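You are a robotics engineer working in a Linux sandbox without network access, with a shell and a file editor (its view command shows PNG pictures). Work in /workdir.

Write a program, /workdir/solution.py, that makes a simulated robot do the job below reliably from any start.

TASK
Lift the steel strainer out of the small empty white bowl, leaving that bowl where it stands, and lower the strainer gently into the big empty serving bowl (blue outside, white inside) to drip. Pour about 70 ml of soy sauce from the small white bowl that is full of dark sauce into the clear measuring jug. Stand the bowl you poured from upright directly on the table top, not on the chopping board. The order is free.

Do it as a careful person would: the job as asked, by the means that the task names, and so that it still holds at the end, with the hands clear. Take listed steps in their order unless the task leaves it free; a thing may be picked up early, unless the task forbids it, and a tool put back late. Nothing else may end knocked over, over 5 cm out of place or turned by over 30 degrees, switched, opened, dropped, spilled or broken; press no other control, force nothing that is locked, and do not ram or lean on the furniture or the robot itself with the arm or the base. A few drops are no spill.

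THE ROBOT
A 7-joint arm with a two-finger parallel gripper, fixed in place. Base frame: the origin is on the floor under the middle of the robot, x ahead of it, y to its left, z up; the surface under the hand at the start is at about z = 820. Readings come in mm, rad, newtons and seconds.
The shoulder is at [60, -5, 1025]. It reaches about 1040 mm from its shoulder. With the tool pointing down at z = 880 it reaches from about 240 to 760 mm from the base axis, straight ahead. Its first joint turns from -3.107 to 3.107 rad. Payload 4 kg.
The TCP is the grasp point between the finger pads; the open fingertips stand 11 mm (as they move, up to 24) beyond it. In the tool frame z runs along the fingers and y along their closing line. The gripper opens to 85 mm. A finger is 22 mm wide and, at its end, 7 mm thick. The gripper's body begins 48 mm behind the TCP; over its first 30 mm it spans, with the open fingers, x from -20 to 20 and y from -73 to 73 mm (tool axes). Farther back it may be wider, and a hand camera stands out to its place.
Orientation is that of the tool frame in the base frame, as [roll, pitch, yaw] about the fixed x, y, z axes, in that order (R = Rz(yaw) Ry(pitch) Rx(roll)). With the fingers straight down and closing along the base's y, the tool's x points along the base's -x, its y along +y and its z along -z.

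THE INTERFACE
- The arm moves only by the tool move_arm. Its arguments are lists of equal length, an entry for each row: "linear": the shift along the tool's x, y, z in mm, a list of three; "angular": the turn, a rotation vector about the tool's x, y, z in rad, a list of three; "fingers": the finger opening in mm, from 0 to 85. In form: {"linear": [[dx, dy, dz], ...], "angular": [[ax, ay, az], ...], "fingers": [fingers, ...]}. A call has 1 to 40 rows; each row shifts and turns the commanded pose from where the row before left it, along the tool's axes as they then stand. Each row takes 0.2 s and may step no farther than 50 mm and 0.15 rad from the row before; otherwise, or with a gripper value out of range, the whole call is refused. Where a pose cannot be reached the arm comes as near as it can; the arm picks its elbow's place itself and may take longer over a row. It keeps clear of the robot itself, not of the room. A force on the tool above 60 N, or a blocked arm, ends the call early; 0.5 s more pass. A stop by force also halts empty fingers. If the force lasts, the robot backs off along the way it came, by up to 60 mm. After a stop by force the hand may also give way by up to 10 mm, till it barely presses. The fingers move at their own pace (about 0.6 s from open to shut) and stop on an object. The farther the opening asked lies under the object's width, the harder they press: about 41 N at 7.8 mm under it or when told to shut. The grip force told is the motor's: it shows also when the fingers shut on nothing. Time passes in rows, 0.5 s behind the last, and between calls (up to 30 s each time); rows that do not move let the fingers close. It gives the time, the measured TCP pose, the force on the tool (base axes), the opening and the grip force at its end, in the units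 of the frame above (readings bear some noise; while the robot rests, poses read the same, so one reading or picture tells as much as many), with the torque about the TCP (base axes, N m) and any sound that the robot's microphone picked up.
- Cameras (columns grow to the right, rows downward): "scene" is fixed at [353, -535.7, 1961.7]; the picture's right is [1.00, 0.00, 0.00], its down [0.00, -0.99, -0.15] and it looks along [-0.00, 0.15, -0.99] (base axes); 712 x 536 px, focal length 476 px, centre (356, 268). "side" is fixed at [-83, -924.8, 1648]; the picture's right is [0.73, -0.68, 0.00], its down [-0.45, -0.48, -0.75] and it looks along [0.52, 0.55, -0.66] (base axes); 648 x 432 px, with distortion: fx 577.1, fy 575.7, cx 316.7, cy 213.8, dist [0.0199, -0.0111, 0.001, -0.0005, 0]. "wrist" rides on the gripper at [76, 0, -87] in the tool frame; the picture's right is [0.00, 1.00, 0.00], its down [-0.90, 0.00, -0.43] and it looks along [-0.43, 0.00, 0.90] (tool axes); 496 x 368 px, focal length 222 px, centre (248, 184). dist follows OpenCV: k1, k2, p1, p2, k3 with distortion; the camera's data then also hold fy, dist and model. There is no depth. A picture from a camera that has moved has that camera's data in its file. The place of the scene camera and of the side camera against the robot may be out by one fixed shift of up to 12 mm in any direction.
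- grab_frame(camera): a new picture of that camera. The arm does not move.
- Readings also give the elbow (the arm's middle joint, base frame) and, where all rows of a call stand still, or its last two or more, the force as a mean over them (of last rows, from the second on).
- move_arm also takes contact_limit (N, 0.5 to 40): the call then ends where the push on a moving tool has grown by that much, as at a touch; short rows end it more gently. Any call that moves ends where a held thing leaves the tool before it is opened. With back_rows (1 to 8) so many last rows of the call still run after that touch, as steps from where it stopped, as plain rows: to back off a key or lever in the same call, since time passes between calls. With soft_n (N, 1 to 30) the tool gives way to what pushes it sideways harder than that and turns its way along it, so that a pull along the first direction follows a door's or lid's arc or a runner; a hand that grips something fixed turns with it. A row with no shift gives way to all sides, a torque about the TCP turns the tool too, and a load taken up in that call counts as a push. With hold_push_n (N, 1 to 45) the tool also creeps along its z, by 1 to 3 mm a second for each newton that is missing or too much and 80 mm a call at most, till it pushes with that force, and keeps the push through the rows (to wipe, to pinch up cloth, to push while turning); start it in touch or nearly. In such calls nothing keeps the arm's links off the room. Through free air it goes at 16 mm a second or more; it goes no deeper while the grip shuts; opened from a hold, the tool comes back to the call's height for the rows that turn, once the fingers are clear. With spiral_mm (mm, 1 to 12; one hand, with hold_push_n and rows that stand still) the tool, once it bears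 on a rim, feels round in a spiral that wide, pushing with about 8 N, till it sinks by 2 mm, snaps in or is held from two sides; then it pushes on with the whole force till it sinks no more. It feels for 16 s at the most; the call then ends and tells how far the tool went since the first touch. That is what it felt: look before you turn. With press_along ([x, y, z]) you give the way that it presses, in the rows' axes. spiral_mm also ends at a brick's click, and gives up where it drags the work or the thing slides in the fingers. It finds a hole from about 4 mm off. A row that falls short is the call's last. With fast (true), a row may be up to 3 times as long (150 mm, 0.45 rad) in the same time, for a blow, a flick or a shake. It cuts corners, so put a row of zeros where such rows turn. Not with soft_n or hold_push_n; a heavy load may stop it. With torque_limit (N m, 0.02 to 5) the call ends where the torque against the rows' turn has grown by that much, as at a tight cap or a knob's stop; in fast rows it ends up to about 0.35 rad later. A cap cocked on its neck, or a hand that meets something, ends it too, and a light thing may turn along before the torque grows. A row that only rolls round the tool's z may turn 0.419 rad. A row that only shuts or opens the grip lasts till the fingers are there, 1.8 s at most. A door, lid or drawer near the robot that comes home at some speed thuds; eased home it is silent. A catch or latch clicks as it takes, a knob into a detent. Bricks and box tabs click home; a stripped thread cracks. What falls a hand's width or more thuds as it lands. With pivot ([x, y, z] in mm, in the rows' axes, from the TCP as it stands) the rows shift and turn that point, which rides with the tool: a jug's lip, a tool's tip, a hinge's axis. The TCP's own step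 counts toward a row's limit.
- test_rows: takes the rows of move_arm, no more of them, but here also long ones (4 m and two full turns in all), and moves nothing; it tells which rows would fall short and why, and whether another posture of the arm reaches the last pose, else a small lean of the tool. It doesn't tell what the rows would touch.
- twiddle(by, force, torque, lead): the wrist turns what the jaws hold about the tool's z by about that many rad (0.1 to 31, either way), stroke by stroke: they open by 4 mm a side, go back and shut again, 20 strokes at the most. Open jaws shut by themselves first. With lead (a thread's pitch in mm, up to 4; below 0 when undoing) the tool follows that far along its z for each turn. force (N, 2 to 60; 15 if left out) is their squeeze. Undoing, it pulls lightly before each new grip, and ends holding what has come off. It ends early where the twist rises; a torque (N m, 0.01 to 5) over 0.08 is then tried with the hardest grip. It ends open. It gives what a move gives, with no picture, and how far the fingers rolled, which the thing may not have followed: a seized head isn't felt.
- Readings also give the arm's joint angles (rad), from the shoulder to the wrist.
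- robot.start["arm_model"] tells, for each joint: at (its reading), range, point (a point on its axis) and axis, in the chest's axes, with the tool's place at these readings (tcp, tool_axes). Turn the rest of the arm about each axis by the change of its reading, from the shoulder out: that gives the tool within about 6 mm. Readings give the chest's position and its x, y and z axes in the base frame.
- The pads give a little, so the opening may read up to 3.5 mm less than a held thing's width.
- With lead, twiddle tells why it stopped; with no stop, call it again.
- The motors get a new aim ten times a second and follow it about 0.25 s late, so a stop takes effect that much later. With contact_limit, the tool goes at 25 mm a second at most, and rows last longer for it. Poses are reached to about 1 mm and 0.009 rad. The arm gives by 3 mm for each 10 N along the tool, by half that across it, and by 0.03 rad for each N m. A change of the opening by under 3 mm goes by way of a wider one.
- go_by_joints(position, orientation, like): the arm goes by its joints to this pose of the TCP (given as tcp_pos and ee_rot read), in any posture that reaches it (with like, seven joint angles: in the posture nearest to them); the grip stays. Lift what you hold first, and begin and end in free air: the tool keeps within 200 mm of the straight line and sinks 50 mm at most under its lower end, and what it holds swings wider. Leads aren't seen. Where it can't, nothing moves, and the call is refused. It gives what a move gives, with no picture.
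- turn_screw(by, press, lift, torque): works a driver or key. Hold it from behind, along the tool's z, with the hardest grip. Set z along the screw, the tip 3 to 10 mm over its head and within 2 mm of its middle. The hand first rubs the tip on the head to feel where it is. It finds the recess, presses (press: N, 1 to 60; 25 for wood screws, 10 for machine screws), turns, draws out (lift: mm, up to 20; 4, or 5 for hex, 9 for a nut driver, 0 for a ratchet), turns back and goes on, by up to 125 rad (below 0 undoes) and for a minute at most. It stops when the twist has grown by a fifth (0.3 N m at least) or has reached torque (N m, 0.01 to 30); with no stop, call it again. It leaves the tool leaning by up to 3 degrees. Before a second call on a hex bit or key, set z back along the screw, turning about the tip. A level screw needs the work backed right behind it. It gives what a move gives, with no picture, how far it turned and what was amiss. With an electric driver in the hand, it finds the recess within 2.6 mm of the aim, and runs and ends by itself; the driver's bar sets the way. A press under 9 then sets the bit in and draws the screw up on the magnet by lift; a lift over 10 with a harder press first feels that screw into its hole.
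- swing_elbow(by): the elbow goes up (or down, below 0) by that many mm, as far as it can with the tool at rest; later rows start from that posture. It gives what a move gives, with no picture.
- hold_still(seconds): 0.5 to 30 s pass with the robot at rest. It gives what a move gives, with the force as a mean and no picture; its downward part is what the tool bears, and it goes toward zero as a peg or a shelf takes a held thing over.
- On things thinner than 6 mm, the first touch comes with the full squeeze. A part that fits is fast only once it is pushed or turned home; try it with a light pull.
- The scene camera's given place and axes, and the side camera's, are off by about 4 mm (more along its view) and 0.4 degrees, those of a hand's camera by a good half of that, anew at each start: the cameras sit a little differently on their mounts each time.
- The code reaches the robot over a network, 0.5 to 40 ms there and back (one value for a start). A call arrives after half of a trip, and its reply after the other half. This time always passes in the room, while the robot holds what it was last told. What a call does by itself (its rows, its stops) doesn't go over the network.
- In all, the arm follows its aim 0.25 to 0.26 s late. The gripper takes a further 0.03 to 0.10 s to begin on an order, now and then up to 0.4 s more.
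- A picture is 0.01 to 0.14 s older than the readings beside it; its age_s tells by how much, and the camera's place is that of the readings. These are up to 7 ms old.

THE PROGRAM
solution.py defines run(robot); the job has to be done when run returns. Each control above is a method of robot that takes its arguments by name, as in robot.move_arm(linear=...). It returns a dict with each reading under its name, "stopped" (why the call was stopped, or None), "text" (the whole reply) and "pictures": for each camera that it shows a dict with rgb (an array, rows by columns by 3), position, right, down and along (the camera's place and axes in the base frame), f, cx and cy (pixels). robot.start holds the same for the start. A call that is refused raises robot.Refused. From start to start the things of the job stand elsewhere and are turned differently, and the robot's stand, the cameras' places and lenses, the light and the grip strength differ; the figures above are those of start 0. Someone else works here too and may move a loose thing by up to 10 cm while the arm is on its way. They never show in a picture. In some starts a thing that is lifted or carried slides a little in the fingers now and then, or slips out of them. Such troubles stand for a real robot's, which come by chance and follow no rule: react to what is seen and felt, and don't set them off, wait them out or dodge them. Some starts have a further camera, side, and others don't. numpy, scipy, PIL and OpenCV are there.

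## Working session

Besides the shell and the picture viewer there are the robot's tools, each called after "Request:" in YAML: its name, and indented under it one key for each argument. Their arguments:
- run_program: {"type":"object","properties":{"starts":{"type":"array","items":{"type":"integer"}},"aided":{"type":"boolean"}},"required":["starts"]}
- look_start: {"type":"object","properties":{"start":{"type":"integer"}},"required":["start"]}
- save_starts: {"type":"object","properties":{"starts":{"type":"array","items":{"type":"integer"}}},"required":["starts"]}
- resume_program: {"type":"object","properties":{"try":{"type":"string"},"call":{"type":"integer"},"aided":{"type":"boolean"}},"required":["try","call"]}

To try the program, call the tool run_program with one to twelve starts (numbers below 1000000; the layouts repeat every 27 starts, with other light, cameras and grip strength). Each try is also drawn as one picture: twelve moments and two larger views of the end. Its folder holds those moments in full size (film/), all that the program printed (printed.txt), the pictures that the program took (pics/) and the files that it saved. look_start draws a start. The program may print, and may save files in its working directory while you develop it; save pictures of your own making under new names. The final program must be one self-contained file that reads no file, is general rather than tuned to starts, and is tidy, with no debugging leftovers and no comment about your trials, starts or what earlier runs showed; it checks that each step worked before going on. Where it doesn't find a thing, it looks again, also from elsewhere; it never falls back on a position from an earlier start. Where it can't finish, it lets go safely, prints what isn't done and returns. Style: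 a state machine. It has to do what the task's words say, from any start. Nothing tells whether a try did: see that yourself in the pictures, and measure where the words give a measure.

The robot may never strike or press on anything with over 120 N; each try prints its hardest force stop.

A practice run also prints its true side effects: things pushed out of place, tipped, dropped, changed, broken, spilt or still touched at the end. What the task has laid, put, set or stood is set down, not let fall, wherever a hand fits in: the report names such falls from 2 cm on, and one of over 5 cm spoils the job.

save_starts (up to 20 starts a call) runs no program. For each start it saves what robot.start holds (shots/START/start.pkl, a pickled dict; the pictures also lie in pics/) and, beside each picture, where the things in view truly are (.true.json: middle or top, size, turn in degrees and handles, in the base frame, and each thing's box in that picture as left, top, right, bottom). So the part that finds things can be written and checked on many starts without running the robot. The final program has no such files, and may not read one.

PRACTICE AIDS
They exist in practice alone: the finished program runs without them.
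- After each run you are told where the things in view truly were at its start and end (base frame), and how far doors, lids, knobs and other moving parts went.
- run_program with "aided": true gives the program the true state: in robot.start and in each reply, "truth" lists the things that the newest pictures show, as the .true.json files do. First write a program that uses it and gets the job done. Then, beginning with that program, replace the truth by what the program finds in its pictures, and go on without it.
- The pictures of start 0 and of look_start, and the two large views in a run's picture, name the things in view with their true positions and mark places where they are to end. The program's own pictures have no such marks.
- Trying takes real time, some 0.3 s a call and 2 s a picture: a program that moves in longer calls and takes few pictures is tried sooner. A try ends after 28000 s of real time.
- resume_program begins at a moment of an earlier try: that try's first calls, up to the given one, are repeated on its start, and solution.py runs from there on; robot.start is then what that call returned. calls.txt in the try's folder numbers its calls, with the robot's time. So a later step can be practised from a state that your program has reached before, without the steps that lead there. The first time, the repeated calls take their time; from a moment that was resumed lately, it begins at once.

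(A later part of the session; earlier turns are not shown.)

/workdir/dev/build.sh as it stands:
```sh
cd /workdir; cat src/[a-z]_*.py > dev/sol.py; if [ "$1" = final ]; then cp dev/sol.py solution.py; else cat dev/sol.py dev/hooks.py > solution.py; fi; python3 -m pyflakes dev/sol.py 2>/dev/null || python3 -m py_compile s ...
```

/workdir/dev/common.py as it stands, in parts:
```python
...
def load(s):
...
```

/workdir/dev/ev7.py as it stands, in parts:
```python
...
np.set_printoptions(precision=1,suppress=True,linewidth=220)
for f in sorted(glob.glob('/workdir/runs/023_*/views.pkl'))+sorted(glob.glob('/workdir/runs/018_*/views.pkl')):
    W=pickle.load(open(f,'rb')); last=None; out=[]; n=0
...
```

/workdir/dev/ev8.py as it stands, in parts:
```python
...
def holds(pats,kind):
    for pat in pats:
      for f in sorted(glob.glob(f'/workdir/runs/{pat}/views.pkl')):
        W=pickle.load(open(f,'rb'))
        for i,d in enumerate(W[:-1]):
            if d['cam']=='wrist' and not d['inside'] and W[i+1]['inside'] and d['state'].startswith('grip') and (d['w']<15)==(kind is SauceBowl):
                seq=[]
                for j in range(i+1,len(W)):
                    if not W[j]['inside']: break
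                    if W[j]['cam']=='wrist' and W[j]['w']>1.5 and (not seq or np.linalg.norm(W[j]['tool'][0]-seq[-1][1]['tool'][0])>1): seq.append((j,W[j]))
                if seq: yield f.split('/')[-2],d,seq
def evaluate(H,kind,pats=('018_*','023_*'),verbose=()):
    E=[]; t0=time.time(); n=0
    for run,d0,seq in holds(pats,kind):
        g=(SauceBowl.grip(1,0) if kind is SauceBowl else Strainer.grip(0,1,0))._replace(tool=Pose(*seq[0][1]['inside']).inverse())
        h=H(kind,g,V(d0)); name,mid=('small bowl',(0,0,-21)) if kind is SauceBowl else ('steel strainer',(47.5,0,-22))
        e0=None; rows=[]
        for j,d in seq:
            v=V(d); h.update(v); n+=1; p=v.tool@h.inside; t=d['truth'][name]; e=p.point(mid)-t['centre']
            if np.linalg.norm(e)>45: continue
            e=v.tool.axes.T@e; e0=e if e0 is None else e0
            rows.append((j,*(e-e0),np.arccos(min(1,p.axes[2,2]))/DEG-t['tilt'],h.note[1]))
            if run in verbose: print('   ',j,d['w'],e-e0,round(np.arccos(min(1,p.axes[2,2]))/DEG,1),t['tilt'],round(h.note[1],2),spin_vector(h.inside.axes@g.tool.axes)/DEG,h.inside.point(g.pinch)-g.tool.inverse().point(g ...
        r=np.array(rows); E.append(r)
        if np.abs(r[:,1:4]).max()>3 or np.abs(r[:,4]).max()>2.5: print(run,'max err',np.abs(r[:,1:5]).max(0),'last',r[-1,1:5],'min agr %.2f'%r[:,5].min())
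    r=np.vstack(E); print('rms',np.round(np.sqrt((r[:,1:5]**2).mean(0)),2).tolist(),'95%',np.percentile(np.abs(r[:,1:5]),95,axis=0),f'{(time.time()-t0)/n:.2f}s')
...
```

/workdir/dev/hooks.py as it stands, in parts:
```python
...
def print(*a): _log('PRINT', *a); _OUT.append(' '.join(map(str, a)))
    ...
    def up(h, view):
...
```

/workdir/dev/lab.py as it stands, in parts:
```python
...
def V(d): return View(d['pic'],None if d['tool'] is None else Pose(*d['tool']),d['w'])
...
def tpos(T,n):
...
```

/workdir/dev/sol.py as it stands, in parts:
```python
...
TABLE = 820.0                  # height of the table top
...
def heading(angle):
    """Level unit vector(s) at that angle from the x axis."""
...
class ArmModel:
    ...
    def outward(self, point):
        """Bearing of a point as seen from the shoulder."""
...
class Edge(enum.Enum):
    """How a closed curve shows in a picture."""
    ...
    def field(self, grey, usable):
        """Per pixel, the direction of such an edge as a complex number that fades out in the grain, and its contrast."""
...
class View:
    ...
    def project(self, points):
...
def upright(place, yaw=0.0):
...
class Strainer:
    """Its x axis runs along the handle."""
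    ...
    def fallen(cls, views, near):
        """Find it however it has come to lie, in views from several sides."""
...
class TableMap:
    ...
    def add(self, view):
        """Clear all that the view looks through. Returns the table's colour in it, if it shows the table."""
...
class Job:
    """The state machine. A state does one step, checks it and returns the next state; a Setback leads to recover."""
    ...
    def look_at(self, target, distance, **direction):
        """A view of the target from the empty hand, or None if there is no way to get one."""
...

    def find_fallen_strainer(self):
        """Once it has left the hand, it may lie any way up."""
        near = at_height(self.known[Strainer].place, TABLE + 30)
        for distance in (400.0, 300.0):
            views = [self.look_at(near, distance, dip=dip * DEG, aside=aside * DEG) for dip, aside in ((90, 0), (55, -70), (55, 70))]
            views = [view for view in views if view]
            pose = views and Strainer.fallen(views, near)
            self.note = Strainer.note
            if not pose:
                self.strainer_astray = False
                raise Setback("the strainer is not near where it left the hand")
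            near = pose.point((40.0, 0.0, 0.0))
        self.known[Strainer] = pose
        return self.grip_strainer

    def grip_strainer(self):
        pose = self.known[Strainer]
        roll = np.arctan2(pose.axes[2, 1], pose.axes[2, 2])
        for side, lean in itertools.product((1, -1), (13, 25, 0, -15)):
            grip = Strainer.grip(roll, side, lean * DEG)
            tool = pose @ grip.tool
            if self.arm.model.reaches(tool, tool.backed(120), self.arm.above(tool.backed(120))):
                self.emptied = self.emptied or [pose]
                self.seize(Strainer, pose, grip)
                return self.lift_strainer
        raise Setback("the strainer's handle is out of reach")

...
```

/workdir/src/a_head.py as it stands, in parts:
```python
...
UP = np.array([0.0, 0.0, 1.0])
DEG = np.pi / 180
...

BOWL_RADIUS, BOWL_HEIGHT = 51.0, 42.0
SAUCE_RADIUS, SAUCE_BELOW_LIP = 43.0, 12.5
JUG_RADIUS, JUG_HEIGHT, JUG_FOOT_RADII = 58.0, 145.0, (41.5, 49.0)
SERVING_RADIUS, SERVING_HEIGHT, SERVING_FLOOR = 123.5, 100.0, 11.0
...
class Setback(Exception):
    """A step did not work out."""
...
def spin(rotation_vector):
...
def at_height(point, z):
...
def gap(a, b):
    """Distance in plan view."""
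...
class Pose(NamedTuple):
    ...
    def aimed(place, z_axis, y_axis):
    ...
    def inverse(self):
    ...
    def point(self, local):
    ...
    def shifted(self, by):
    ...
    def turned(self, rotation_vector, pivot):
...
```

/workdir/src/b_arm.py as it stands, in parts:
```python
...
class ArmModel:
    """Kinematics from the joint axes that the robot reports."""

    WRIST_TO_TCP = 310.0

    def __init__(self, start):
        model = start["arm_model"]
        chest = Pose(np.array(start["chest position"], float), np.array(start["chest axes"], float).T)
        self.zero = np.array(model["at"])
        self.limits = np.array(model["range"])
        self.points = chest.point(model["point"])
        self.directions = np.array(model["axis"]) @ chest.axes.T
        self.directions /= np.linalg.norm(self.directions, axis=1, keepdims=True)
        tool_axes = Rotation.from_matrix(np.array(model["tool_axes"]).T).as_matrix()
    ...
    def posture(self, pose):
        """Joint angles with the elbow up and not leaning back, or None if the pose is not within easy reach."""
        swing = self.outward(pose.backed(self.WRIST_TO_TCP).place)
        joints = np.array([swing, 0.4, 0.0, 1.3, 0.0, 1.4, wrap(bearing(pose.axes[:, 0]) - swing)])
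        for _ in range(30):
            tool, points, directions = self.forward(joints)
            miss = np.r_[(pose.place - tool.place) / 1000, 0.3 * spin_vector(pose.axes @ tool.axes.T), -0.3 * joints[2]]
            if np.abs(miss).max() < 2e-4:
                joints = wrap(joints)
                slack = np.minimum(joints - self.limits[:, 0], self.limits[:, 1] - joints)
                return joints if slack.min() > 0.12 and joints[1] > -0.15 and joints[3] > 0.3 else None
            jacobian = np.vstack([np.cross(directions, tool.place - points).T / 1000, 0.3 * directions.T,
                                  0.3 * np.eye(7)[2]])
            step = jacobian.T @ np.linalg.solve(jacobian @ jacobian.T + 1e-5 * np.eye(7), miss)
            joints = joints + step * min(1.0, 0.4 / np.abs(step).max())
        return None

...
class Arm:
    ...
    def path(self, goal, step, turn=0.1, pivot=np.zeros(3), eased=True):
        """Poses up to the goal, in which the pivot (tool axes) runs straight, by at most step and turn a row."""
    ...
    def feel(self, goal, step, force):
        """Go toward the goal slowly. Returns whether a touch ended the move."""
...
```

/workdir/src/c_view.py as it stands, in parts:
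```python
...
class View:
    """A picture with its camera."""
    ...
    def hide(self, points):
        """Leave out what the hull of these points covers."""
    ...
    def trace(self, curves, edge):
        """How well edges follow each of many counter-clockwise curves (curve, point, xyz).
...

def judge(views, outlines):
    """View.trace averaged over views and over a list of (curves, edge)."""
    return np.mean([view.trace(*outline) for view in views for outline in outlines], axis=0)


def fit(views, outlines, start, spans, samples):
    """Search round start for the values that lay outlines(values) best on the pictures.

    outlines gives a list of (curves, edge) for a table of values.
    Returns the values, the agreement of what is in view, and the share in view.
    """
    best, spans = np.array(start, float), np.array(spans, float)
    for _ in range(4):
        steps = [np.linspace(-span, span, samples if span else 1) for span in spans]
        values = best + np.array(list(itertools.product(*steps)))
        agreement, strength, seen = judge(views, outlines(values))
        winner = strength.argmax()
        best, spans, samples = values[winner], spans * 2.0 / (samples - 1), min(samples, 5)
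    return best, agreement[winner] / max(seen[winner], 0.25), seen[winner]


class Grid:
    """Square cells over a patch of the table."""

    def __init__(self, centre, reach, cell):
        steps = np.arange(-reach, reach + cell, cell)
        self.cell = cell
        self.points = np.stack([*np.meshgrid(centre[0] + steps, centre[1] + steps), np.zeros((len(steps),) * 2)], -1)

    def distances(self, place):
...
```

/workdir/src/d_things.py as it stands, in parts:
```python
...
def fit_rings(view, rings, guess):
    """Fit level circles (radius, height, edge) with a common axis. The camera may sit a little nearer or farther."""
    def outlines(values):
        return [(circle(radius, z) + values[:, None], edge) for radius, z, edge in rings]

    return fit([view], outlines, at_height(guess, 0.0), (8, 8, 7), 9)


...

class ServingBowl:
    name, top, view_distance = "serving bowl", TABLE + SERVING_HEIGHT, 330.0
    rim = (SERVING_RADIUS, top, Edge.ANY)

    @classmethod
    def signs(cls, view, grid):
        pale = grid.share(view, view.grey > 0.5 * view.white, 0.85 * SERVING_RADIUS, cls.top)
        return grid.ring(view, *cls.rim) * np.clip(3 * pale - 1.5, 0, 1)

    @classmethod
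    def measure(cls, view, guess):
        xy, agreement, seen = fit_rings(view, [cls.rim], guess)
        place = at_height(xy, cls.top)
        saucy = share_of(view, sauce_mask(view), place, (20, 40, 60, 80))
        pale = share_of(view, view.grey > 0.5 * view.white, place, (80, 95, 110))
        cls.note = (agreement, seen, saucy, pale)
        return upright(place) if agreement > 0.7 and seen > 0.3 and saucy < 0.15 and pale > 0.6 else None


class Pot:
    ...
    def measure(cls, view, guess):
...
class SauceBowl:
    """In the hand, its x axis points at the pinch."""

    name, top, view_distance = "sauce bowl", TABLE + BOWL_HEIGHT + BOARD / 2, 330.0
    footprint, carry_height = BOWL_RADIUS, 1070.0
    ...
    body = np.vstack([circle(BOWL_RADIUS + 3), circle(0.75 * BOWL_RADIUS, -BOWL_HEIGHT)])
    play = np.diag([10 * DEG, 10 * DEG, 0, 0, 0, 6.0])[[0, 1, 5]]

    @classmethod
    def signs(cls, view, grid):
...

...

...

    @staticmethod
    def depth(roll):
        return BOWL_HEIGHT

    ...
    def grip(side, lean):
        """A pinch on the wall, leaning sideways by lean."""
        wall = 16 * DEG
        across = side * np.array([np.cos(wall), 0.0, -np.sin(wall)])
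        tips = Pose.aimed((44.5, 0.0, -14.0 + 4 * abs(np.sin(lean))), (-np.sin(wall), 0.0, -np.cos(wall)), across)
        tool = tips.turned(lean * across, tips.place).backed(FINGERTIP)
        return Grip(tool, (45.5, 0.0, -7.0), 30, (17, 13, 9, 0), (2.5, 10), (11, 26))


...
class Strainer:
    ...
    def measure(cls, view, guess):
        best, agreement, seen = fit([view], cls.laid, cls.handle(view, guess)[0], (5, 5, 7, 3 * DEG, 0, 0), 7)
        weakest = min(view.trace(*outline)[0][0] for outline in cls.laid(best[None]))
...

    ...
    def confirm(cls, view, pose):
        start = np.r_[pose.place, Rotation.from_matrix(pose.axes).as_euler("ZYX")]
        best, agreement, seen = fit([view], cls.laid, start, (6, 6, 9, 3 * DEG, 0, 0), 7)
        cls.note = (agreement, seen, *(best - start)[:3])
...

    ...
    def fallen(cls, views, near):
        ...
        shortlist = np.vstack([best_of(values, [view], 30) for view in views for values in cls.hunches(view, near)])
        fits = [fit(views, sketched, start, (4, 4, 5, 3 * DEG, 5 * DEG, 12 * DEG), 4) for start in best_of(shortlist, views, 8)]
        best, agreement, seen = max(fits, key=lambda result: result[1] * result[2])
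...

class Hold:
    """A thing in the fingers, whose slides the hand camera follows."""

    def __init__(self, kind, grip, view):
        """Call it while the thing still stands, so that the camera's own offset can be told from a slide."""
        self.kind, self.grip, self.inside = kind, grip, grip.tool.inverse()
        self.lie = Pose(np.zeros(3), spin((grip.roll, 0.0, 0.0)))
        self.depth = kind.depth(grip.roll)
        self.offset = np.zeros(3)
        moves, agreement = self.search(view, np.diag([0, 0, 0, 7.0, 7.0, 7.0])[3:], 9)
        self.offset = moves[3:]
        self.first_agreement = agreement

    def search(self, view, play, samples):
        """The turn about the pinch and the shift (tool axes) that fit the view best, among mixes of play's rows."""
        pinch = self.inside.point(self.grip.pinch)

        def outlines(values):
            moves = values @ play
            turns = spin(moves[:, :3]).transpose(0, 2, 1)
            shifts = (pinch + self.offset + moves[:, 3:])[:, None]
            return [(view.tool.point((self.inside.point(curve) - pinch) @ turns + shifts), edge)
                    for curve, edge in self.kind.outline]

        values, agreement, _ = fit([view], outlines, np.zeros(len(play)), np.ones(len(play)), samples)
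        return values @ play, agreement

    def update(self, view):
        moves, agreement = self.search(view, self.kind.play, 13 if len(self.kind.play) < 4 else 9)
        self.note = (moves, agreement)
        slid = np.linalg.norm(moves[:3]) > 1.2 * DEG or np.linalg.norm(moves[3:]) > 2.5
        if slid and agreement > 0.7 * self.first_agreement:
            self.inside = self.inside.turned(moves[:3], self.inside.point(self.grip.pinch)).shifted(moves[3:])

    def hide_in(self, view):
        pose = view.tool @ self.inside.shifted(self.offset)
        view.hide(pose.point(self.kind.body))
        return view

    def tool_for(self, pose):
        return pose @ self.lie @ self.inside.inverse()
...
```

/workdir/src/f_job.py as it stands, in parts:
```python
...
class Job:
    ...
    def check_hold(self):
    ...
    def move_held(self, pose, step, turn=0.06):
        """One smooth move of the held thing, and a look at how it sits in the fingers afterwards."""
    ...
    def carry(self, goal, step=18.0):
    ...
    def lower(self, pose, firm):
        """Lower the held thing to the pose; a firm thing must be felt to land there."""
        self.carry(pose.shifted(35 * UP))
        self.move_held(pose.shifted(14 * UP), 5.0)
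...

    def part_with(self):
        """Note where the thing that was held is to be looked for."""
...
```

```bash
cd /workdir; for s in 141 148; do echo == $s; awk '/STATE lift_bowl/{c++} c==1' runs/023_start$s/log.txt | grep -v "^  pic"| cut -c1-150 | sed 's/  \[.*//' | head -24; done
```

```text
== 141
STATE lift_bowl 145.6
  move 147.4 [633.2, -532.2, 879.8] F [0.0, 0.8, -2.1] w 5.5 
   track [-1.67, 0.21, -0.0] [0.0, 0.0, -2.12] tilt 1.7 0.53 TRUE tilt 2 err [ 1.  1. -0.]
  move 149.4 [634.3, -532.6, 915.6] F [-0.2, 0.6, -0.1] w 0.0 stopped in row 7: the held thing left the tool; the commanded pose is now the measured o
PRINT lift_bowl: a move ended early (stopped in row 7: the held thing left the tool; the commanded pose is now the measured one)
STATE recover 149.4
  move 152.1 [612.1, -532.3, 955.0] F [-0.3, -1.0, 0.9] w 0.0 
  move 154.3 [584.3, -504.9, 1100.7] F [0.1, 0.5, -0.6] w 0.0 
STATE choose 154.3
  move 155.4 [584.3, -504.9, 1100.8] F [0.14, -0.02, 0.08] w 30.1 
STATE find_bowl 155.4
  go_b 160.8 [213.8, -316.4, 1122.5] F [-0.2, 0.2, -0.4] w 30.1 
   measure measuring jug [236.97, -365.56] -> ([237.72, -365.56], np.float64(0.0)) [0.92, 1.0]
  go_b 164.8 [596.5, -501.0, 1099.6] F [0.4, -0.2, -0.5] w 30.1 
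  move 165.7 [595.8, -502.2, 1076.5] F [0.4, -0.4, 1.1] w 30.1 
   measure sauce bowl [671.62, -573.62] -> ([672.12, -572.87], np.float64(0.0)) [0.99, 1.0, 1.0, 1.0]
  move 166.8 [596.6, -501.1, 1100.6] F [0.7, 0.3, 0.1] w 30.1 
  go_b 171.3 [664.8, -384.6, 1100.1] F [0.5, -0.1, 0.4] w 30.1 
  move 172.2 [680.5, -394.6, 1083.7] F [-0.7, 0.1, -0.4] w 30.1 
  move 173.2 [665.2, -383.4, 1099.0] F [0.6, -1.0, 0.6] w 30.1 
  go_b 181.4 [483.6, -577.9, 1099.9] F [0.5, -0.7, -0.8] w 30.1 
  move 182.3 [495.2, -594.1, 1084.9] F [0.1, 0.0, -0.3] w 30.1 
STATE grip_bowl 182.3
  move 183.6 [483.7, -577.4, 1100.6] F [-0.1, -0.2, -0.8] w 30.1 
== 148
STATE lift_bowl 146.3
  move 148.1 [503.3, -531.0, 885.2] F [-0.3, -0.2, -1.7] w 5.6 
   track [0.0, 0.0, 0.0] [0.0, 0.0, 0.0] tilt 0.2 0.99 TRUE tilt 1 err [ 0. -0.  0.]
  move 150.6 [503.4, -530.6, 940.1] F [0.4, 0.1, 0.1] w 0.0 stopped in row 10: the held thing left the tool; the commanded pose is now the measured on
PRINT lift_bowl: a move ended early (stopped in row 10: the held thing left the tool; the commanded pose is now the measured one)
STATE recover 150.6
  move 152.9 [503.8, -530.8, 1100.4] F [0.3, 0.5, 0.1] w 0.0 
STATE choose 152.9
  move 154.0 [503.9, -530.9, 1100.3] F [0.07, 0.16, -0.15] w 30.0 
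STATE find_bowl 154.0
  go_b 159.2 [170.8, -379.8, 1122.6] F [0.1, -0.2, 0.2] w 30.0 
   measure measuring jug [187.22, -431.99] -> ([185.97, -431.49], np.float64(0.0)) [0.92, 1.0]
  go_b 163.4 [502.0, -528.8, 1099.5] F [-0.8, 0.5, 0.5] w 30.0 
  move 164.1 [501.3, -527.8, 1092.1] F [0.6, -0.5, -0.3] w 30.0 
   measure sauce bowl [538.68, -570.33] -> ([538.93, -570.33], np.float64(0.0)) [0.99, 1.0, 0.75, 1.0]
  move 165.0 [501.3, -528.0, 1099.9] F [-0.3, 0.0, 0.5] w 30.0 
  go_b 170.0 [570.0, -395.0, 1100.3] F [-0.3, 0.5, 0.9] w 30.0 
  move 170.8 [569.9, -395.3, 1085.3] F [-0.2, -0.6, 0.4] w 30.0 
  move 171.5 [569.8, -394.9, 1100.0] F [0.9, 0.2, 0.0] w 30.0 
  go_b 180.8 [361.4, -570.6, 1099.8] F [-0.3, -0.4, -0.4] w 30.0 
  move 181.6 [361.2, -570.4, 1084.4] F [0.7, -0.4, -0.3] w 30.0 
STATE grip_bowl 181.6
  move 182.4 [360.9, -570.5, 1099.2] F [0.1, -0.2, 0.3] w 30.0 
  go_b 187.4 [504.3, -528.6, 1100.3] F [-0.1, -0.3, 0.6] w 30.0 
```

```bash
cd /workdir; cp -r src /tmp/src_old; python3 - <<'E'
def sub(f,a,b):
    s=open(f).read(); assert s.count(a)==1,(f,a,s.count(a)); open(f,'w').write(s.replace(a,b))
def between(f,a,b,new):
    s=open(f).read(); i=s.index(a); j=s.index(b,i) if b else len(s); open(f,'w').write(s[:i]+new+s[j:])
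between('src/c_view.py','def judge(','class Grid','''def judge(views, outlines):
    """View.trace averaged over views and over a list of (curves, edge), with the agreement of what is in view."""
    agreement, strength, seen = np.mean([view.trace(*outline) for view in views for outline in outlines], axis=0)
    return agreement / np.maximum(seen, 0.25), strength, seen


def fit(views, outlines, start, spans):
    """Search round start, by ever narrower sampling, for the values that lay outlines(values) best on the pictures.

    outlines gives a list of (curves, edge) for a table of values.
    Returns the values, the agreement of what is in view, and the share in view.
    """
    dice = np.random.default_rng(0)
    values = np.vstack([start, start + dice.uniform(-1, 1, (900, len(start))) * spans])
    for _ in range(7):
        agreement, strength, seen = judge(views, outlines(values))
        ranking = np.argsort(-strength)[:20]
        best = values[ranking]
        values = np.vstack([best, dice.multivariate_normal(best[:8].mean(axis=0), 1.5 * np.cov(best.T), 300)])
    return best[0], agreement[ranking[0]], seen[ranking[0]]


''')
f='src/d_things.py'
sub(f,"at_height(guess, 0.0), (8, 8, 7), 9)","at_height(guess, 0.0), (9, 9, 8))")
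sub(f,"(5, 5, 7, 3 * DEG, 0, 0), 7)","(6, 6, 8, 3 * DEG, 0, 0))")
sub(f,"(6, 6, 9, 3 * DEG, 0, 0), 7)","(7, 7, 10, 3 * DEG, 0, 0))")
sub(f,"5 * DEG, 12 * DEG), 4)","5 * DEG, 12 * DEG))")
sub(f,"    play = np.diag([10 * DEG, 10 * DEG, 0, 0, 0, 6.0])[[0, 1, 5]]\n",
'''    inward = np.array([-np.cos(BOWL_WALL), 0.0, np.sin(BOWL_WALL)])     # the wall's normal at the pinch
    play = np.array([(*(10 * DEG * inward), 0, 0, 0), (0, 10 * DEG, 0, 0, 0, 0), (0, 0, 0, *np.cross(inward, (0, 7, 0)))])
''')
sub(f,'''        wall = 16 * DEG
        across = side * np.array([np.cos(wall), 0.0, -np.sin(wall)])
        tips = Pose.aimed((44.5, 0.0, -14.0 + 4 * abs(np.sin(lean))), (-np.sin(wall), 0.0, -np.cos(wall)), across)
''','''        across = -side * cls.inward
        tips = Pose.aimed((43.7, 0.0, -17.0 + 4 * abs(np.sin(lean))), np.cross(cls.inward, (0, 1, 0)), across)
''')
sub(f,'''    @staticmethod
    def grip(side, lean):''','''    @classmethod
    def grip(cls, side, lean):''')
sub('src/a_head.py',"BOWL_RADIUS, BOWL_HEIGHT = 51.0, 42.0\n","BOWL_RADIUS, BOWL_HEIGHT = 51.0, 42.0\nBOWL_WALL = 16 * DEG           # lean of a small bowl's wall under its lip\n")
between(f,'class Hold:',None,'''class Hold:
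    """A thing in the fingers, whose slides the hand camera follows."""

    def __init__(self, kind, grip, view):
        """Call it while the thing still stands, so that the camera's own offset can be told from a slide."""
        self.kind, self.grip, self.inside = kind, grip, grip.tool.inverse()
        self.lie = Pose(np.zeros(3), spin((grip.roll, 0.0, 0.0)))
        self.depth = kind.depth(grip.roll)
        self.offset = np.zeros(3)
        move, self.first_agreement = self.search(view, 7.0 * np.eye(6)[3:])
        self.offset = self.inside.axes @ move[3:]

    def as_seen(self, view):
        return view.tool @ self.inside.shifted(self.offset)

    def outlines(self, view, moves):
        """The thing's outline after each move: a turn about the pinch and a shift, in its own axes."""
        pose, pinch = self.as_seen(view), np.array(self.grip.pinch)
        turns = spin(moves[:, :3]).transpose(0, 2, 1)
        return [(pose.point((curve - pinch) @ turns + pinch + moves[:, None, 3:]), edge)
                for curve, edge in self.kind.outline]

    def search(self, view, play):
        """The mix of the moves in play that fits the view best, and how well."""
        mix, agreement, _ = fit([view], lambda mixes: self.outlines(view, mixes @ play), np.zeros(len(play)), 1.0)
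        return mix @ play, agreement

    def update(self, view):
        move, agreement = self.search(view, self.kind.play)
        unmoved = judge([view], self.outlines(view, np.zeros((1, 6))))[0][0]
        self.note = (move, agreement)
        slid = np.linalg.norm(move[:3]) > 1.2 * DEG or np.linalg.norm(move[3:]) > 2.5
        if slid and unmoved < 0.88 * agreement and agreement > 0.6 * self.first_agreement:
            self.inside @= Pose(move[3:], np.eye(3)).turned(move[:3], self.grip.pinch + move[3:])

    def hide_in(self, view):
        view.hide(self.as_seen(view).point(self.kind.body))
        return view

    def tool_for(self, pose):
        return pose @ self.lie @ self.inside.inverse()

    def pose_at(self, tool):
        return tool @ self.inside @ self.lie.inverse()
''')
sub('src/b_arm.py',"    WRIST_TO_TCP = 310.0\n","    WRIST_TO_TCP = 310.0\n    SLACK = np.array([0.12] * 6 + [0.6])     # kept from the joints' ends\n")
sub('src/b_arm.py',"self.limits[:, 1] - joints)\n                return joints if slack.min() > 0.12 and","self.limits[:, 1] - joints) - self.SLACK\n                return joints if slack.min() > 0 and")
between('src/f_job.py','''        self.carry(pose.shifted(35 * UP))''','    def part_with','''        self.carry(pose.shifted(45 * UP))
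        self.move_held(pose.shifted(20 * UP), 5.0)
        for depth, force, tolerance in ((6, 2.5, 8), (16, 4.0, 18)):
            touched = self.arm.feel(self.hold.tool_for(pose.shifted(-depth * UP)), 1.2, force)
            self.check_hold()
            self.carried = Pose(self.hold.pose_at(self.arm.pose).place, pose.axes)
            if not firm or (touched and self.carried.place[2] < pose.place[2] + tolerance):
                return
        raise Setback(f"the {self.hold.kind.name} did not land where it should")

''')
E
cd dev; python3 ev8.py
cat > ev11.py <<'E'
from lab import *
import importlib.util
src=''.join(open(f).read() for f in sorted(glob.glob('/tmp/src_old/[a-z]_*.py'))); open('/tmp/old.py','w').write(src); sys.path.insert(0,'/tmp'); import old
np.set_printoptions(precision=2,suppress=True,linewidth=200)
rng=np.random.default_rng(0); R={}
for f in sorted(glob.glob('/workdir/runs/023_*/views.pkl'))+sorted(glob.glob('/workdir/runs/018_*/views.pkl')):
    W=pickle.load(open(f,'rb')); L=open(f.replace('views.pkl','log.txt')).read().split('\n'); i=None; done=set()
    for l in L:
        if l.startswith('  pic'): i=int(l.split()[1])
        for K,n in (('ServingBowl','serving bowl'),('Jug','measuring jug'),('SauceBowl','small bowl'),('Strainer','steel strainer')):
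            if l.startswith('   measure '+getattr(S,K).name) and 'None' not in l and (i,K) not in done and n in W[i]['truth']:
                done.add((i,K)); d=W[i]; t=tpos(d['truth'],n); g=t+np.r_[rng.uniform(-3,3,2),0]; out=[]
                for M in (old,S):
                    v=M.View(d['pic'],None if d['tool'] is None else M.Pose(*d['tool']),d['w'])
                    if d['inside']: v.hide((v.tool@M.Pose(*d['inside']).shifted(d['offset'])).point((M.SauceBowl if d['w']<15 else M.Strainer).body))
                    p=getattr(M,K).measure(v,g); out+=[np.nan if p is None else gap(p.place,t),getattr(M,K).note[0]]
                R.setdefault((K,d['state']),[]).append(out)
for k,r in R.items():
    r=np.array(r); print(k,len(r),'miss',np.isnan(r[:,[0,2]]).sum(0),'mean',np.nanmean(r,0),'max',np.nanmax(r[:,[0,2]],0),'min agr',r[:,[1,3]].min(0))
E
python3 ev11.py
```

```text
018_start126 max err [1.7 2.  5.4 2.5] last [ 0.5  0.6 -1.2 -0.9] min agr 0.79
018_start128 max err [1.4 1.1 3.9 1.7] last [-0.3  1.1 -3.4 -1.7] min agr 0.85
018_start135 max err [1.4 1.7 3.1 3.1] last [-0.2  0.8  0.4  3.1] min agr 0.53
023_start137 max err [ 3.1 13.   6.6 12.9] last [  2.7 -13.   -6.3 -12.9] min agr 0.18
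023_start138 max err [1.4 1.5 3.2 0.5] last [-0.6 -1.5  2.4 -0.1] min agr 0.83
023_start141 max err [1.8 1.5 3.5 1.9] last [-1.5 -1.5  3.5 -0.1] min agr 0.84
023_start142 max err [0.9 0.9 3.1 1.2] last [-0.3 -0.3  2.7 -0.1] min agr 0.65
rms [0.73, 0.87, 1.42, 1.06] 95% [1.4 1.3 3.1 1.8] 0.06s
018_start136 max err [0.9 0.6 3.1 3.2] last [ 0.6 -0.1 -3.1 -3.1] min agr 0.72
023_start137 max err [3.4 0.6 3.8 4.2] last [ 3.4  0.5 -0.5 -0.3] min agr 0.80
023_start144 max err [1.3 0.5 2.  3.5] last [-0.5 -0.4 -1.1 -3.2] min agr 0.79
023_start148 max err [2.6 1.  3.6 3.6] last [ 2.6 -0.8 -3.4 -3.6] min agr 0.72
rms [0.82, 0.48, 0.95, 0.93] 95% [2.1 0.9 3.  2.5] 0.07sTraceback (most recent call last):
  File "/workdir/dev/ev11.py", line 15, in <module>
    if d['inside']: v.hide((v.tool@M.Pose(*d['inside']).shifted(d['offset'])).point((M.SauceBowl if d['w']<15 else M.Strainer).body))
                            ~~~~~~^~~~~~~~~~~~~~~~~~~~~~~~~~~~~~~~~~~~~~~~~~
TypeError: unsupported operand type(s) for @: 'NoneType' and 'Pose'
```

```bash
cd /workdir/dev; sed -i "s/if d\['inside'\]: v.hide/if d['inside'] and v.tool: v.hide/" ev11.py; python3 ev11.py
```

```text
('ServingBowl', 'find_strainer') 26 miss [0 0] mean [2.43 0.96 2.47 0.96] max [4. 4.] min agr [0.92 0.92]
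('Strainer', 'find_strainer') 24 miss [0 0] mean [2.99 0.55 3.   0.56] max [6.71 6.71] min agr [0.48 0.48]
('ServingBowl', 'carry_strainer') 24 miss [0 0] mean [2.34 0.95 2.35 0.95] max [4.37 4.54] min agr [0.88 0.88]
('ServingBowl', 'check_strainer') 23 miss [0 0] mean [2.23 0.95 2.22 0.95] max [4.15 4.11] min agr [0.91 0.91]
('Jug', 'find_bowl') 26 miss [0 0] mean [3.69 0.91 3.71 0.91] max [5.99 5.94] min agr [0.88 0.88]
('SauceBowl', 'find_bowl') 26 miss [0 0] mean [2.15 0.99 2.15 0.99] max [3.96 4.07] min agr [0.99 0.99]
('SauceBowl', 'grip_bowl') 52 miss [0 0] mean [2.27 0.99 2.27 0.99] max [5.1  5.07] min agr [0.92 0.92]
('Jug', 'carry_to_jug') 25 miss [0 1] mean [4.3  0.74 3.82 0.73] max [15.93  7.42] min agr [0.6  0.56]
('SauceBowl', 'check_bowl') 23 miss [0 0] mean [2.25 1.   2.28 1.  ] max [4.68 4.74] min agr [0.99 0.99]
('Jug', 'check_jug') 23 miss [0 0] mean [3.76 0.9  3.77 0.9 ] max [7.11 7.21] min agr [0.88 0.88]
('Strainer', 'grip_strainer') 12 miss [0 0] mean [3.48 0.68 3.48 0.7 ] max [6.67 6.61] min agr [0.6  0.58]
```

```bash
cd /workdir/dev; cat > v8.py <<'E'
from lab import *
rows=[]
for run in sys.argv[1:]:
    W=pickle.load(open(f'/workdir/runs/{run}/views.pkl','rb')); ds=[d for d in W if d['state']=='find_fallen_strainer'][:3]; ims=[]
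    for d in ds:
        v=V(d); c=v.project(np.array(d['truth']['steel strainer']['centre'],float)).astype(int)
        im=cv2.copyMakeBorder(d['pic']['rgb'],100,100,100,100,0)[c[1]+100-70:c[1]+100+70,c[0]+100-90:c[0]+100+90]
        ims.append(cv2.resize(im,None,fx=2.6,fy=2.6,interpolation=cv2.INTER_CUBIC))
    while len(ims)<3: ims.append(ims[0]*0)
    rows.append(np.hstack(ims))
cv2.imwrite('t.png',np.vstack(rows)[...,::-1])
E
python3 v8.py 022_start0 022_start6 022_start11 022_start13
```

```text
(no output)
```

View /workdir/dev/t.png

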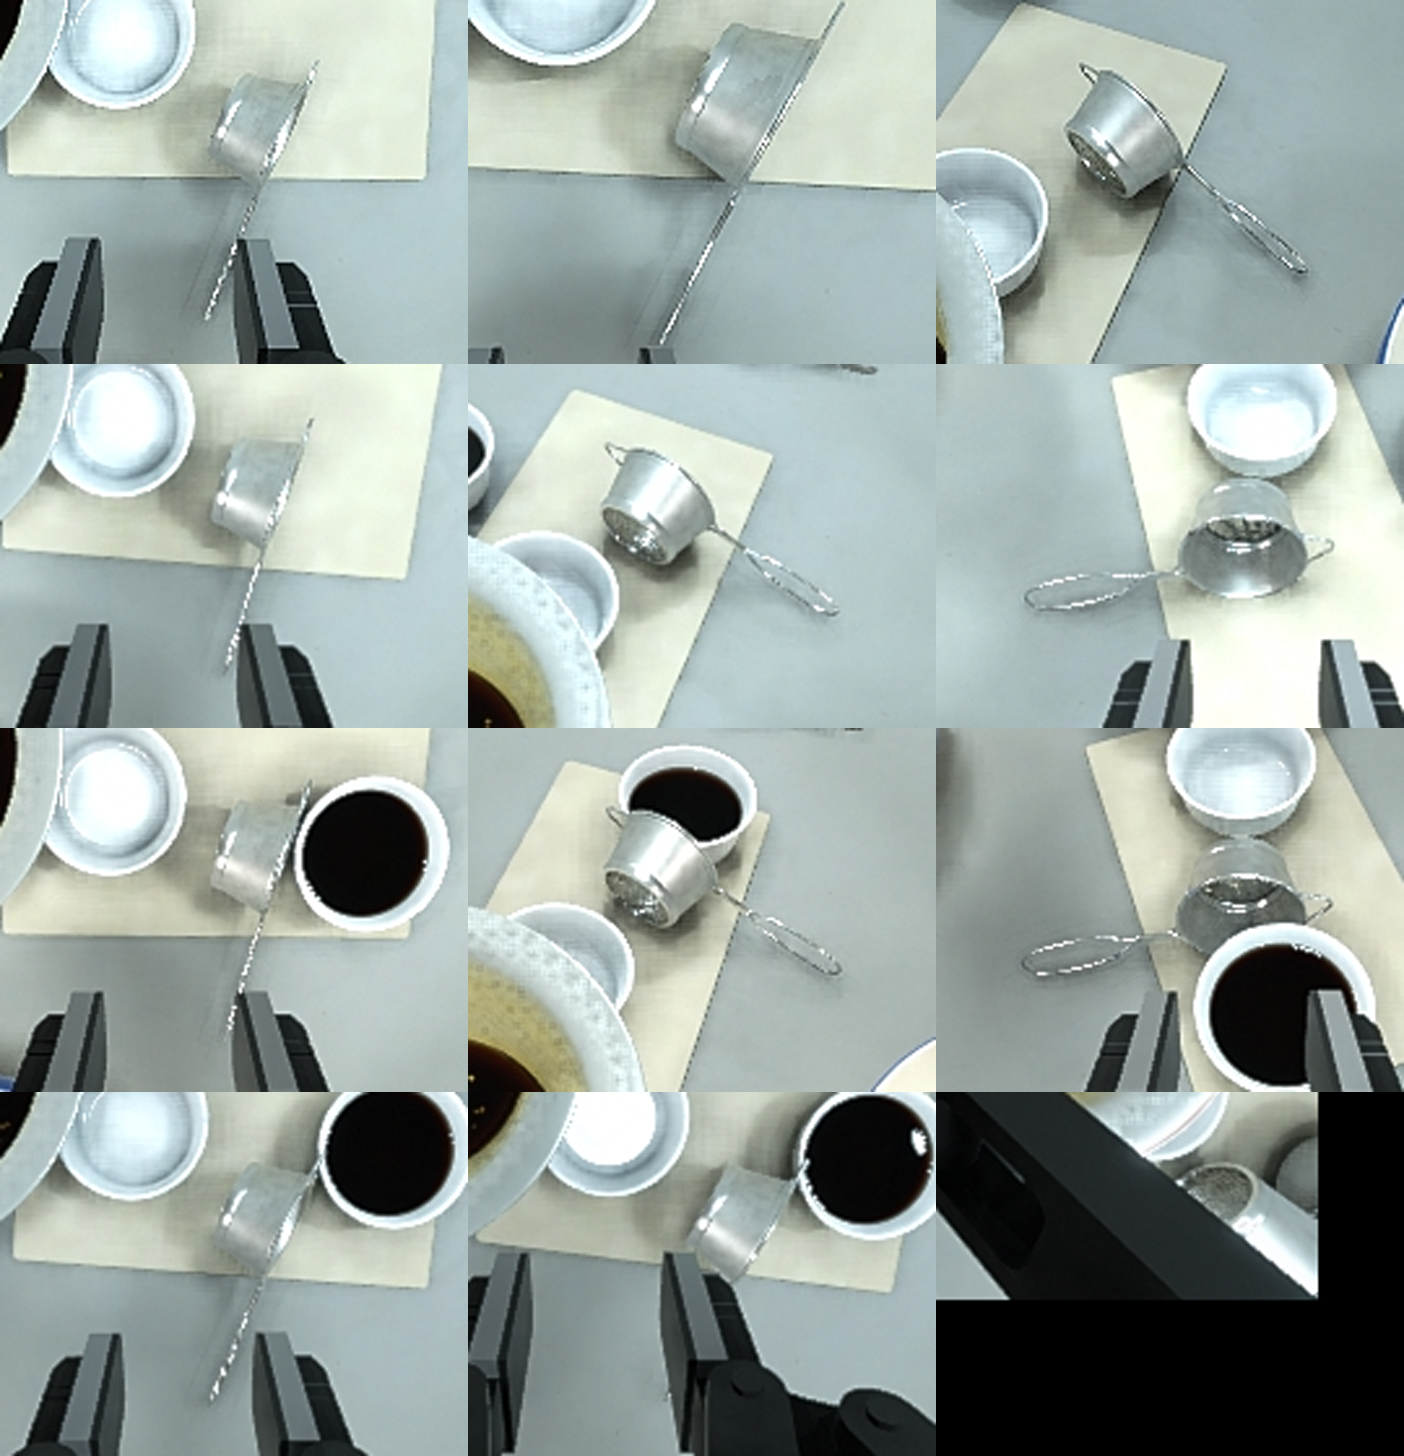

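```bash
cd /workdir/dev; cat > v9.py <<'E'
from lab import *
def wirefield(grey,usable):
    thin=cv2.GaussianBlur(np.abs(grey-cv2.medianBlur(grey.astype(np.uint8),7)),(0,0),0.8)
    xx, yy, xy = (cv2.Sobel(thin, cv2.CV_32F, *order, ksize=5) / 4 for order in ((2, 0), (0, 2), (1, 1)))
    g=(yy-xx-2j*xy)*(xx+yy<0); c=np.abs(g); grain=max(6*np.median(c[usable&(c>0)]),6)
    print(np.median(c[usable&(c>0)]))
    return usable*g/np.hypot(c,grain)
rows=[]
for run,k in (('022_start0',0),('022_start6',1),('022_start11',2),('022_start13',0)):
    W=pickle.load(open(f'/workdir/runs/{run}/views.pkl','rb')); d=[d for d in W if d['state']=='find_fallen_strainer'][k]; v=V(d)
    f=wirefield(v.grey,v.usable>0); b=Edge.BRIGHT_LINE.field(v.grey,v.usable>0)[0]
    col=lambda f: cv2.cvtColor(np.dstack([np.angle(f)%(2*np.pi)/2/np.pi*179,f.real*0+150,np.abs(f)*255]).astype(np.uint8),cv2.COLOR_HSV2RGB)
    rows.append(np.hstack([d['pic']['rgb'],col(f),col(b)])[:290])
cv2.imwrite('t.png',np.vstack(rows)[...,::-1])
E
python3 v9.py
```

```text
2.7972407
2.6723886
2.4219522
2.567841
```

View /workdir/dev/t.png

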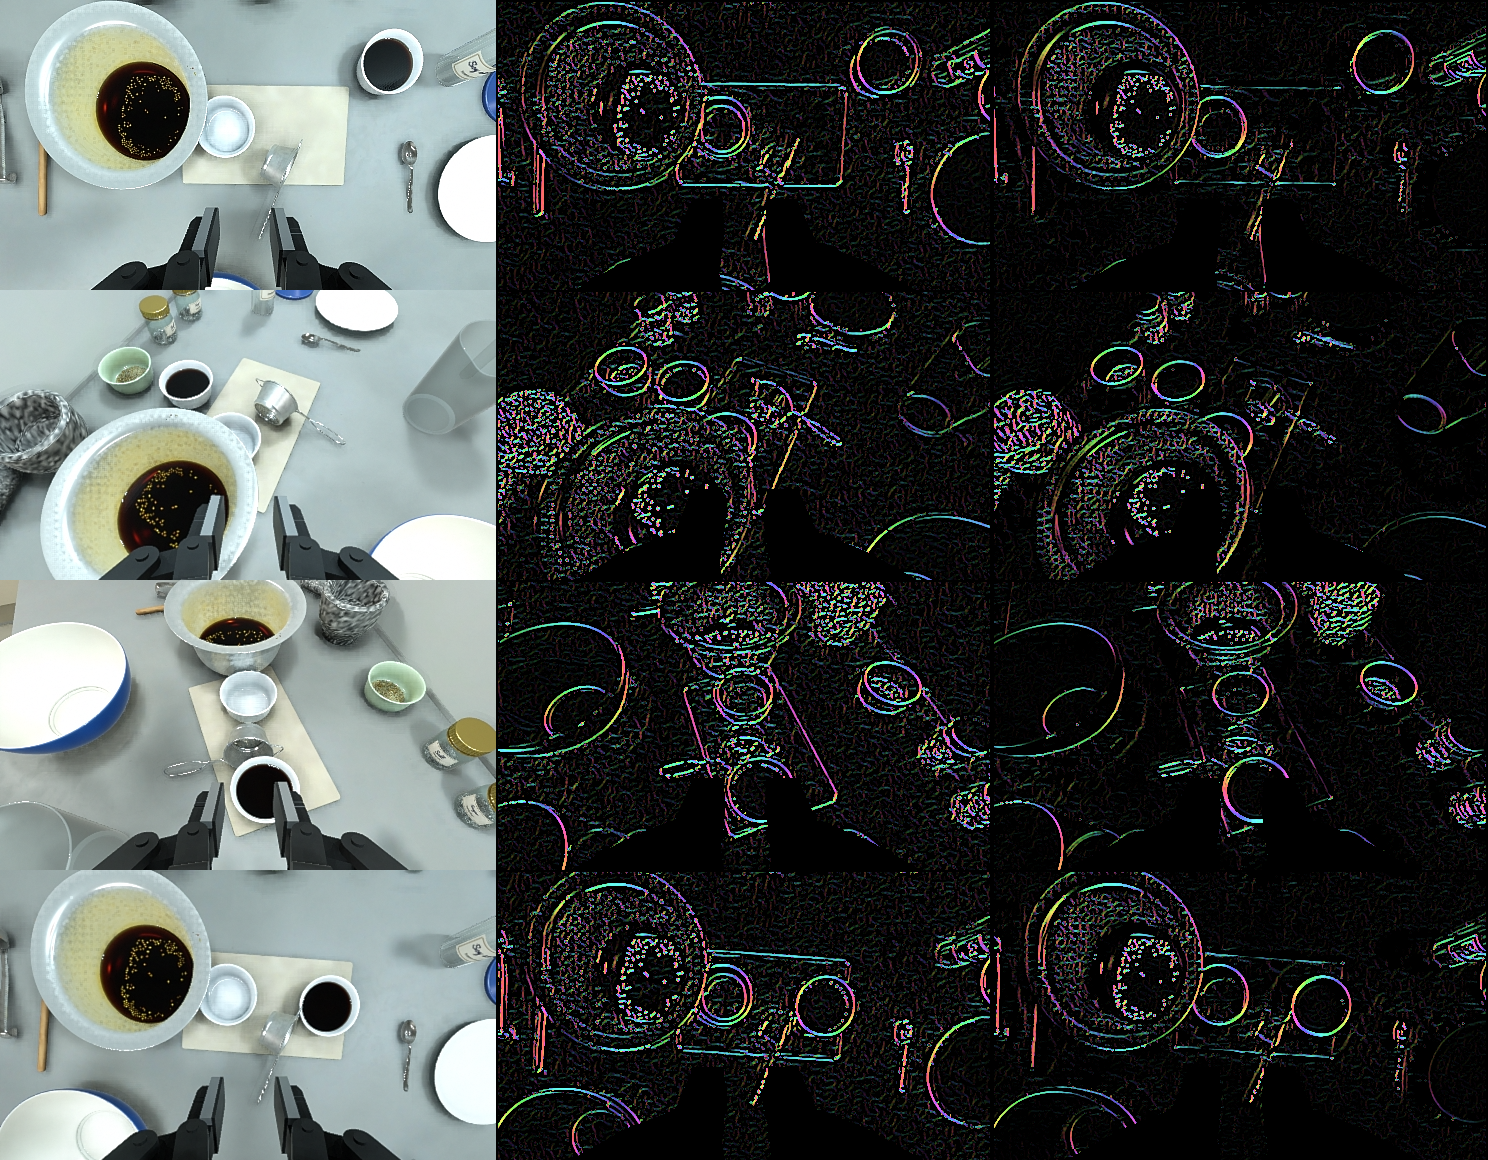

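```bash
cd /workdir/dev; python3 - <<'E'
s=open('v9.py').read()
i=s.index('def wirefield'); j=s.index('rows=[]')
s=s[:i]+'''def wirefield(grey,usable):
    f,c=Edge.ANY.field(grey,usable)
    behind=cv2.medianBlur(grey.astype(np.uint8),11)
    step=cv2.morphologyEx(behind,cv2.MORPH_GRADIENT,np.ones((7,7),np.uint8))
    return f*np.clip(1.5-6*step/(c+1e-3),0,1)
'''+s[j:]
s=s.replace("b=Edge.BRIGHT_LINE.field","b=Edge.ANY.field")
open('v9.py','w').write(s)
E
python3 v9.py
```

```text
(no output)
```

View /workdir/dev/t.png

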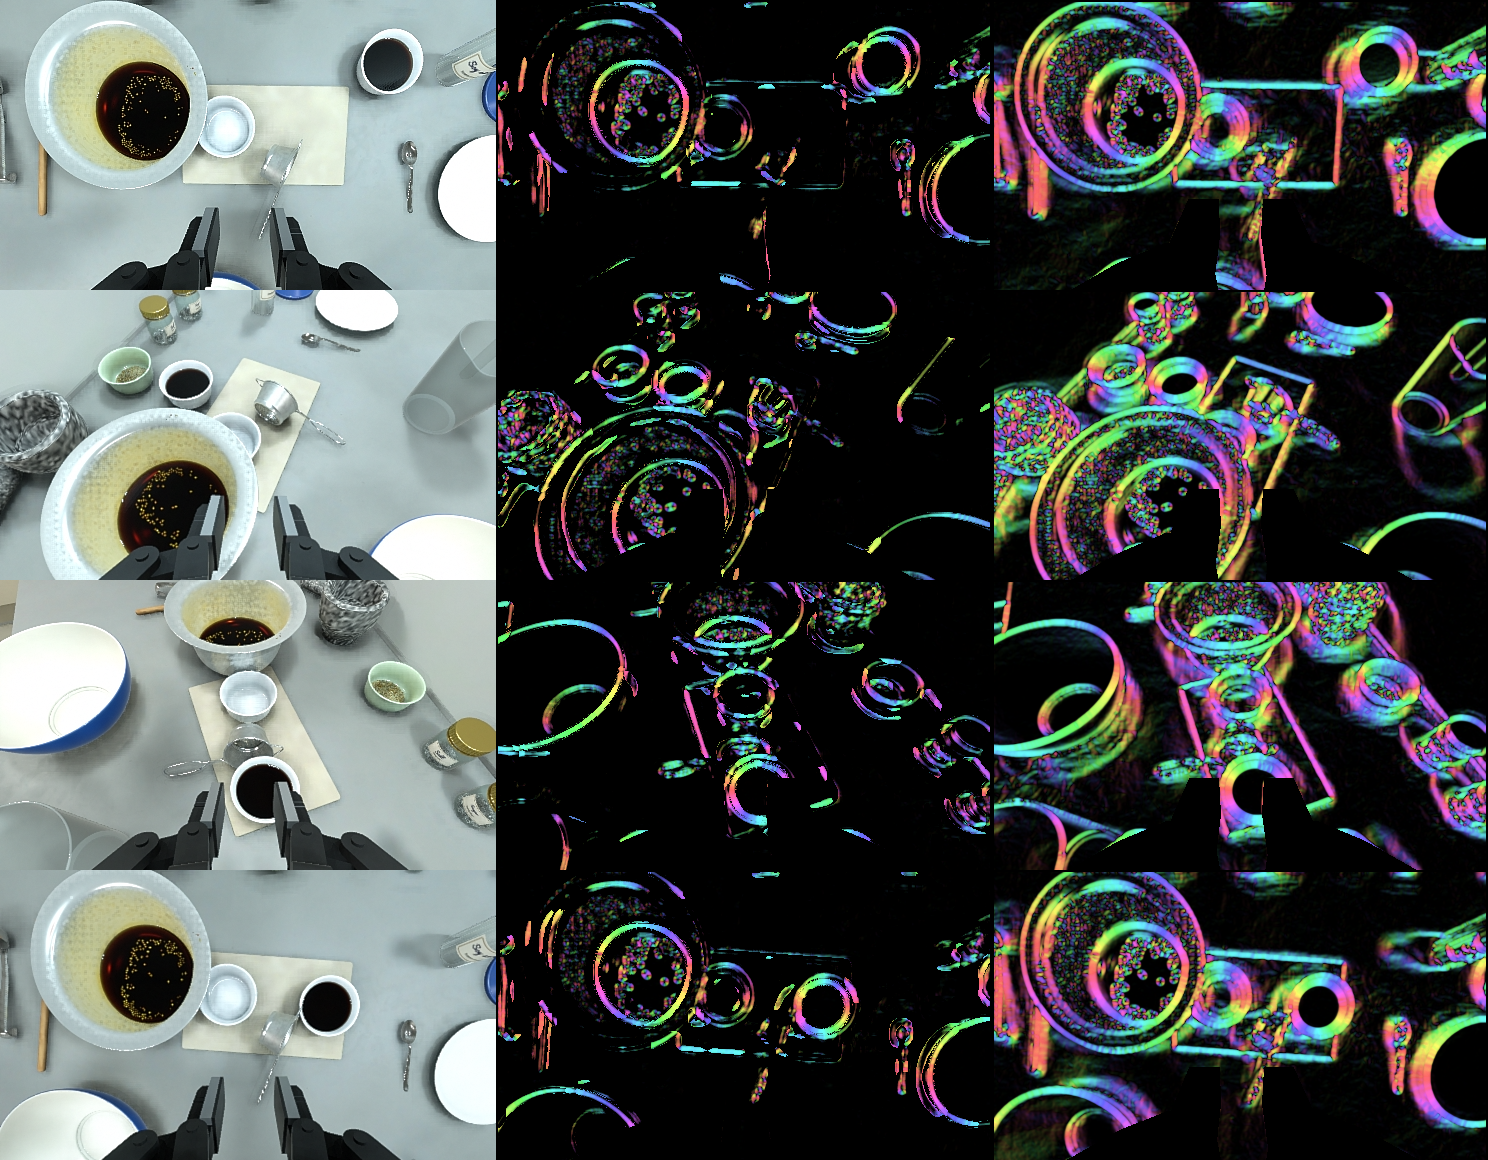

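```bash
cd /workdir; python3 - <<'E'
def between(f,a,b,new):
    s=open(f).read(); i=s.index(a); j=s.index(b,i) if b else len(s); open(f,'w').write(s[:i]+new+s[j:])
between('src/f_job.py','    def find_fallen_strainer','    def grip_strainer','''    def find_fallen_strainer(self):
        """Once it has left the hand, it may lie any way up."""
        near = at_height(self.known[Strainer].place, TABLE + 30)
        for _ in range(2):
            course = self.arm.model.outward(near)
            views = [self.look_at(near + spin(course * UP) @ offset, 300.0)
                     for offset in ((-30, -110, 0), (-150, 0, 0), (-30, 110, 0))]
            pose = Strainer.fallen([view for view in views if view], near)
            self.note = Strainer.note
            if not pose:
                self.strainer_astray = False
                raise Setback("the strainer is not near where it left the hand")
            near = at_height(pose.point((50.0, 0.0, 0.0)), near[2])
        self.known[Strainer] = pose
        return self.grip_strainer

''')
E
cat > dev/exp_coll2.py <<'E'
def _fallen(views, near):
    t = _TRUTH['steel strainer']; Strainer.note = ''
    if getattr(Strainer, 'again', 0): raise SystemExit
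    Strainer.again = 1
    return upright(np.array(t['centre'], float) - 50 * heading(t['yaw'] * DEG), t['yaw'] * DEG)
Strainer.fallen = staticmethod(_fallen)
_run = Job.run
def _r2(self):
    try: _run(self)
    except SystemExit: pass
Job.run = _r2
E
sh dev/build.sh; cat dev/sol.py dev/exp_drop.py dev/exp_coll2.py dev/hooks.py > solution.py
```

```text
(no output)
```

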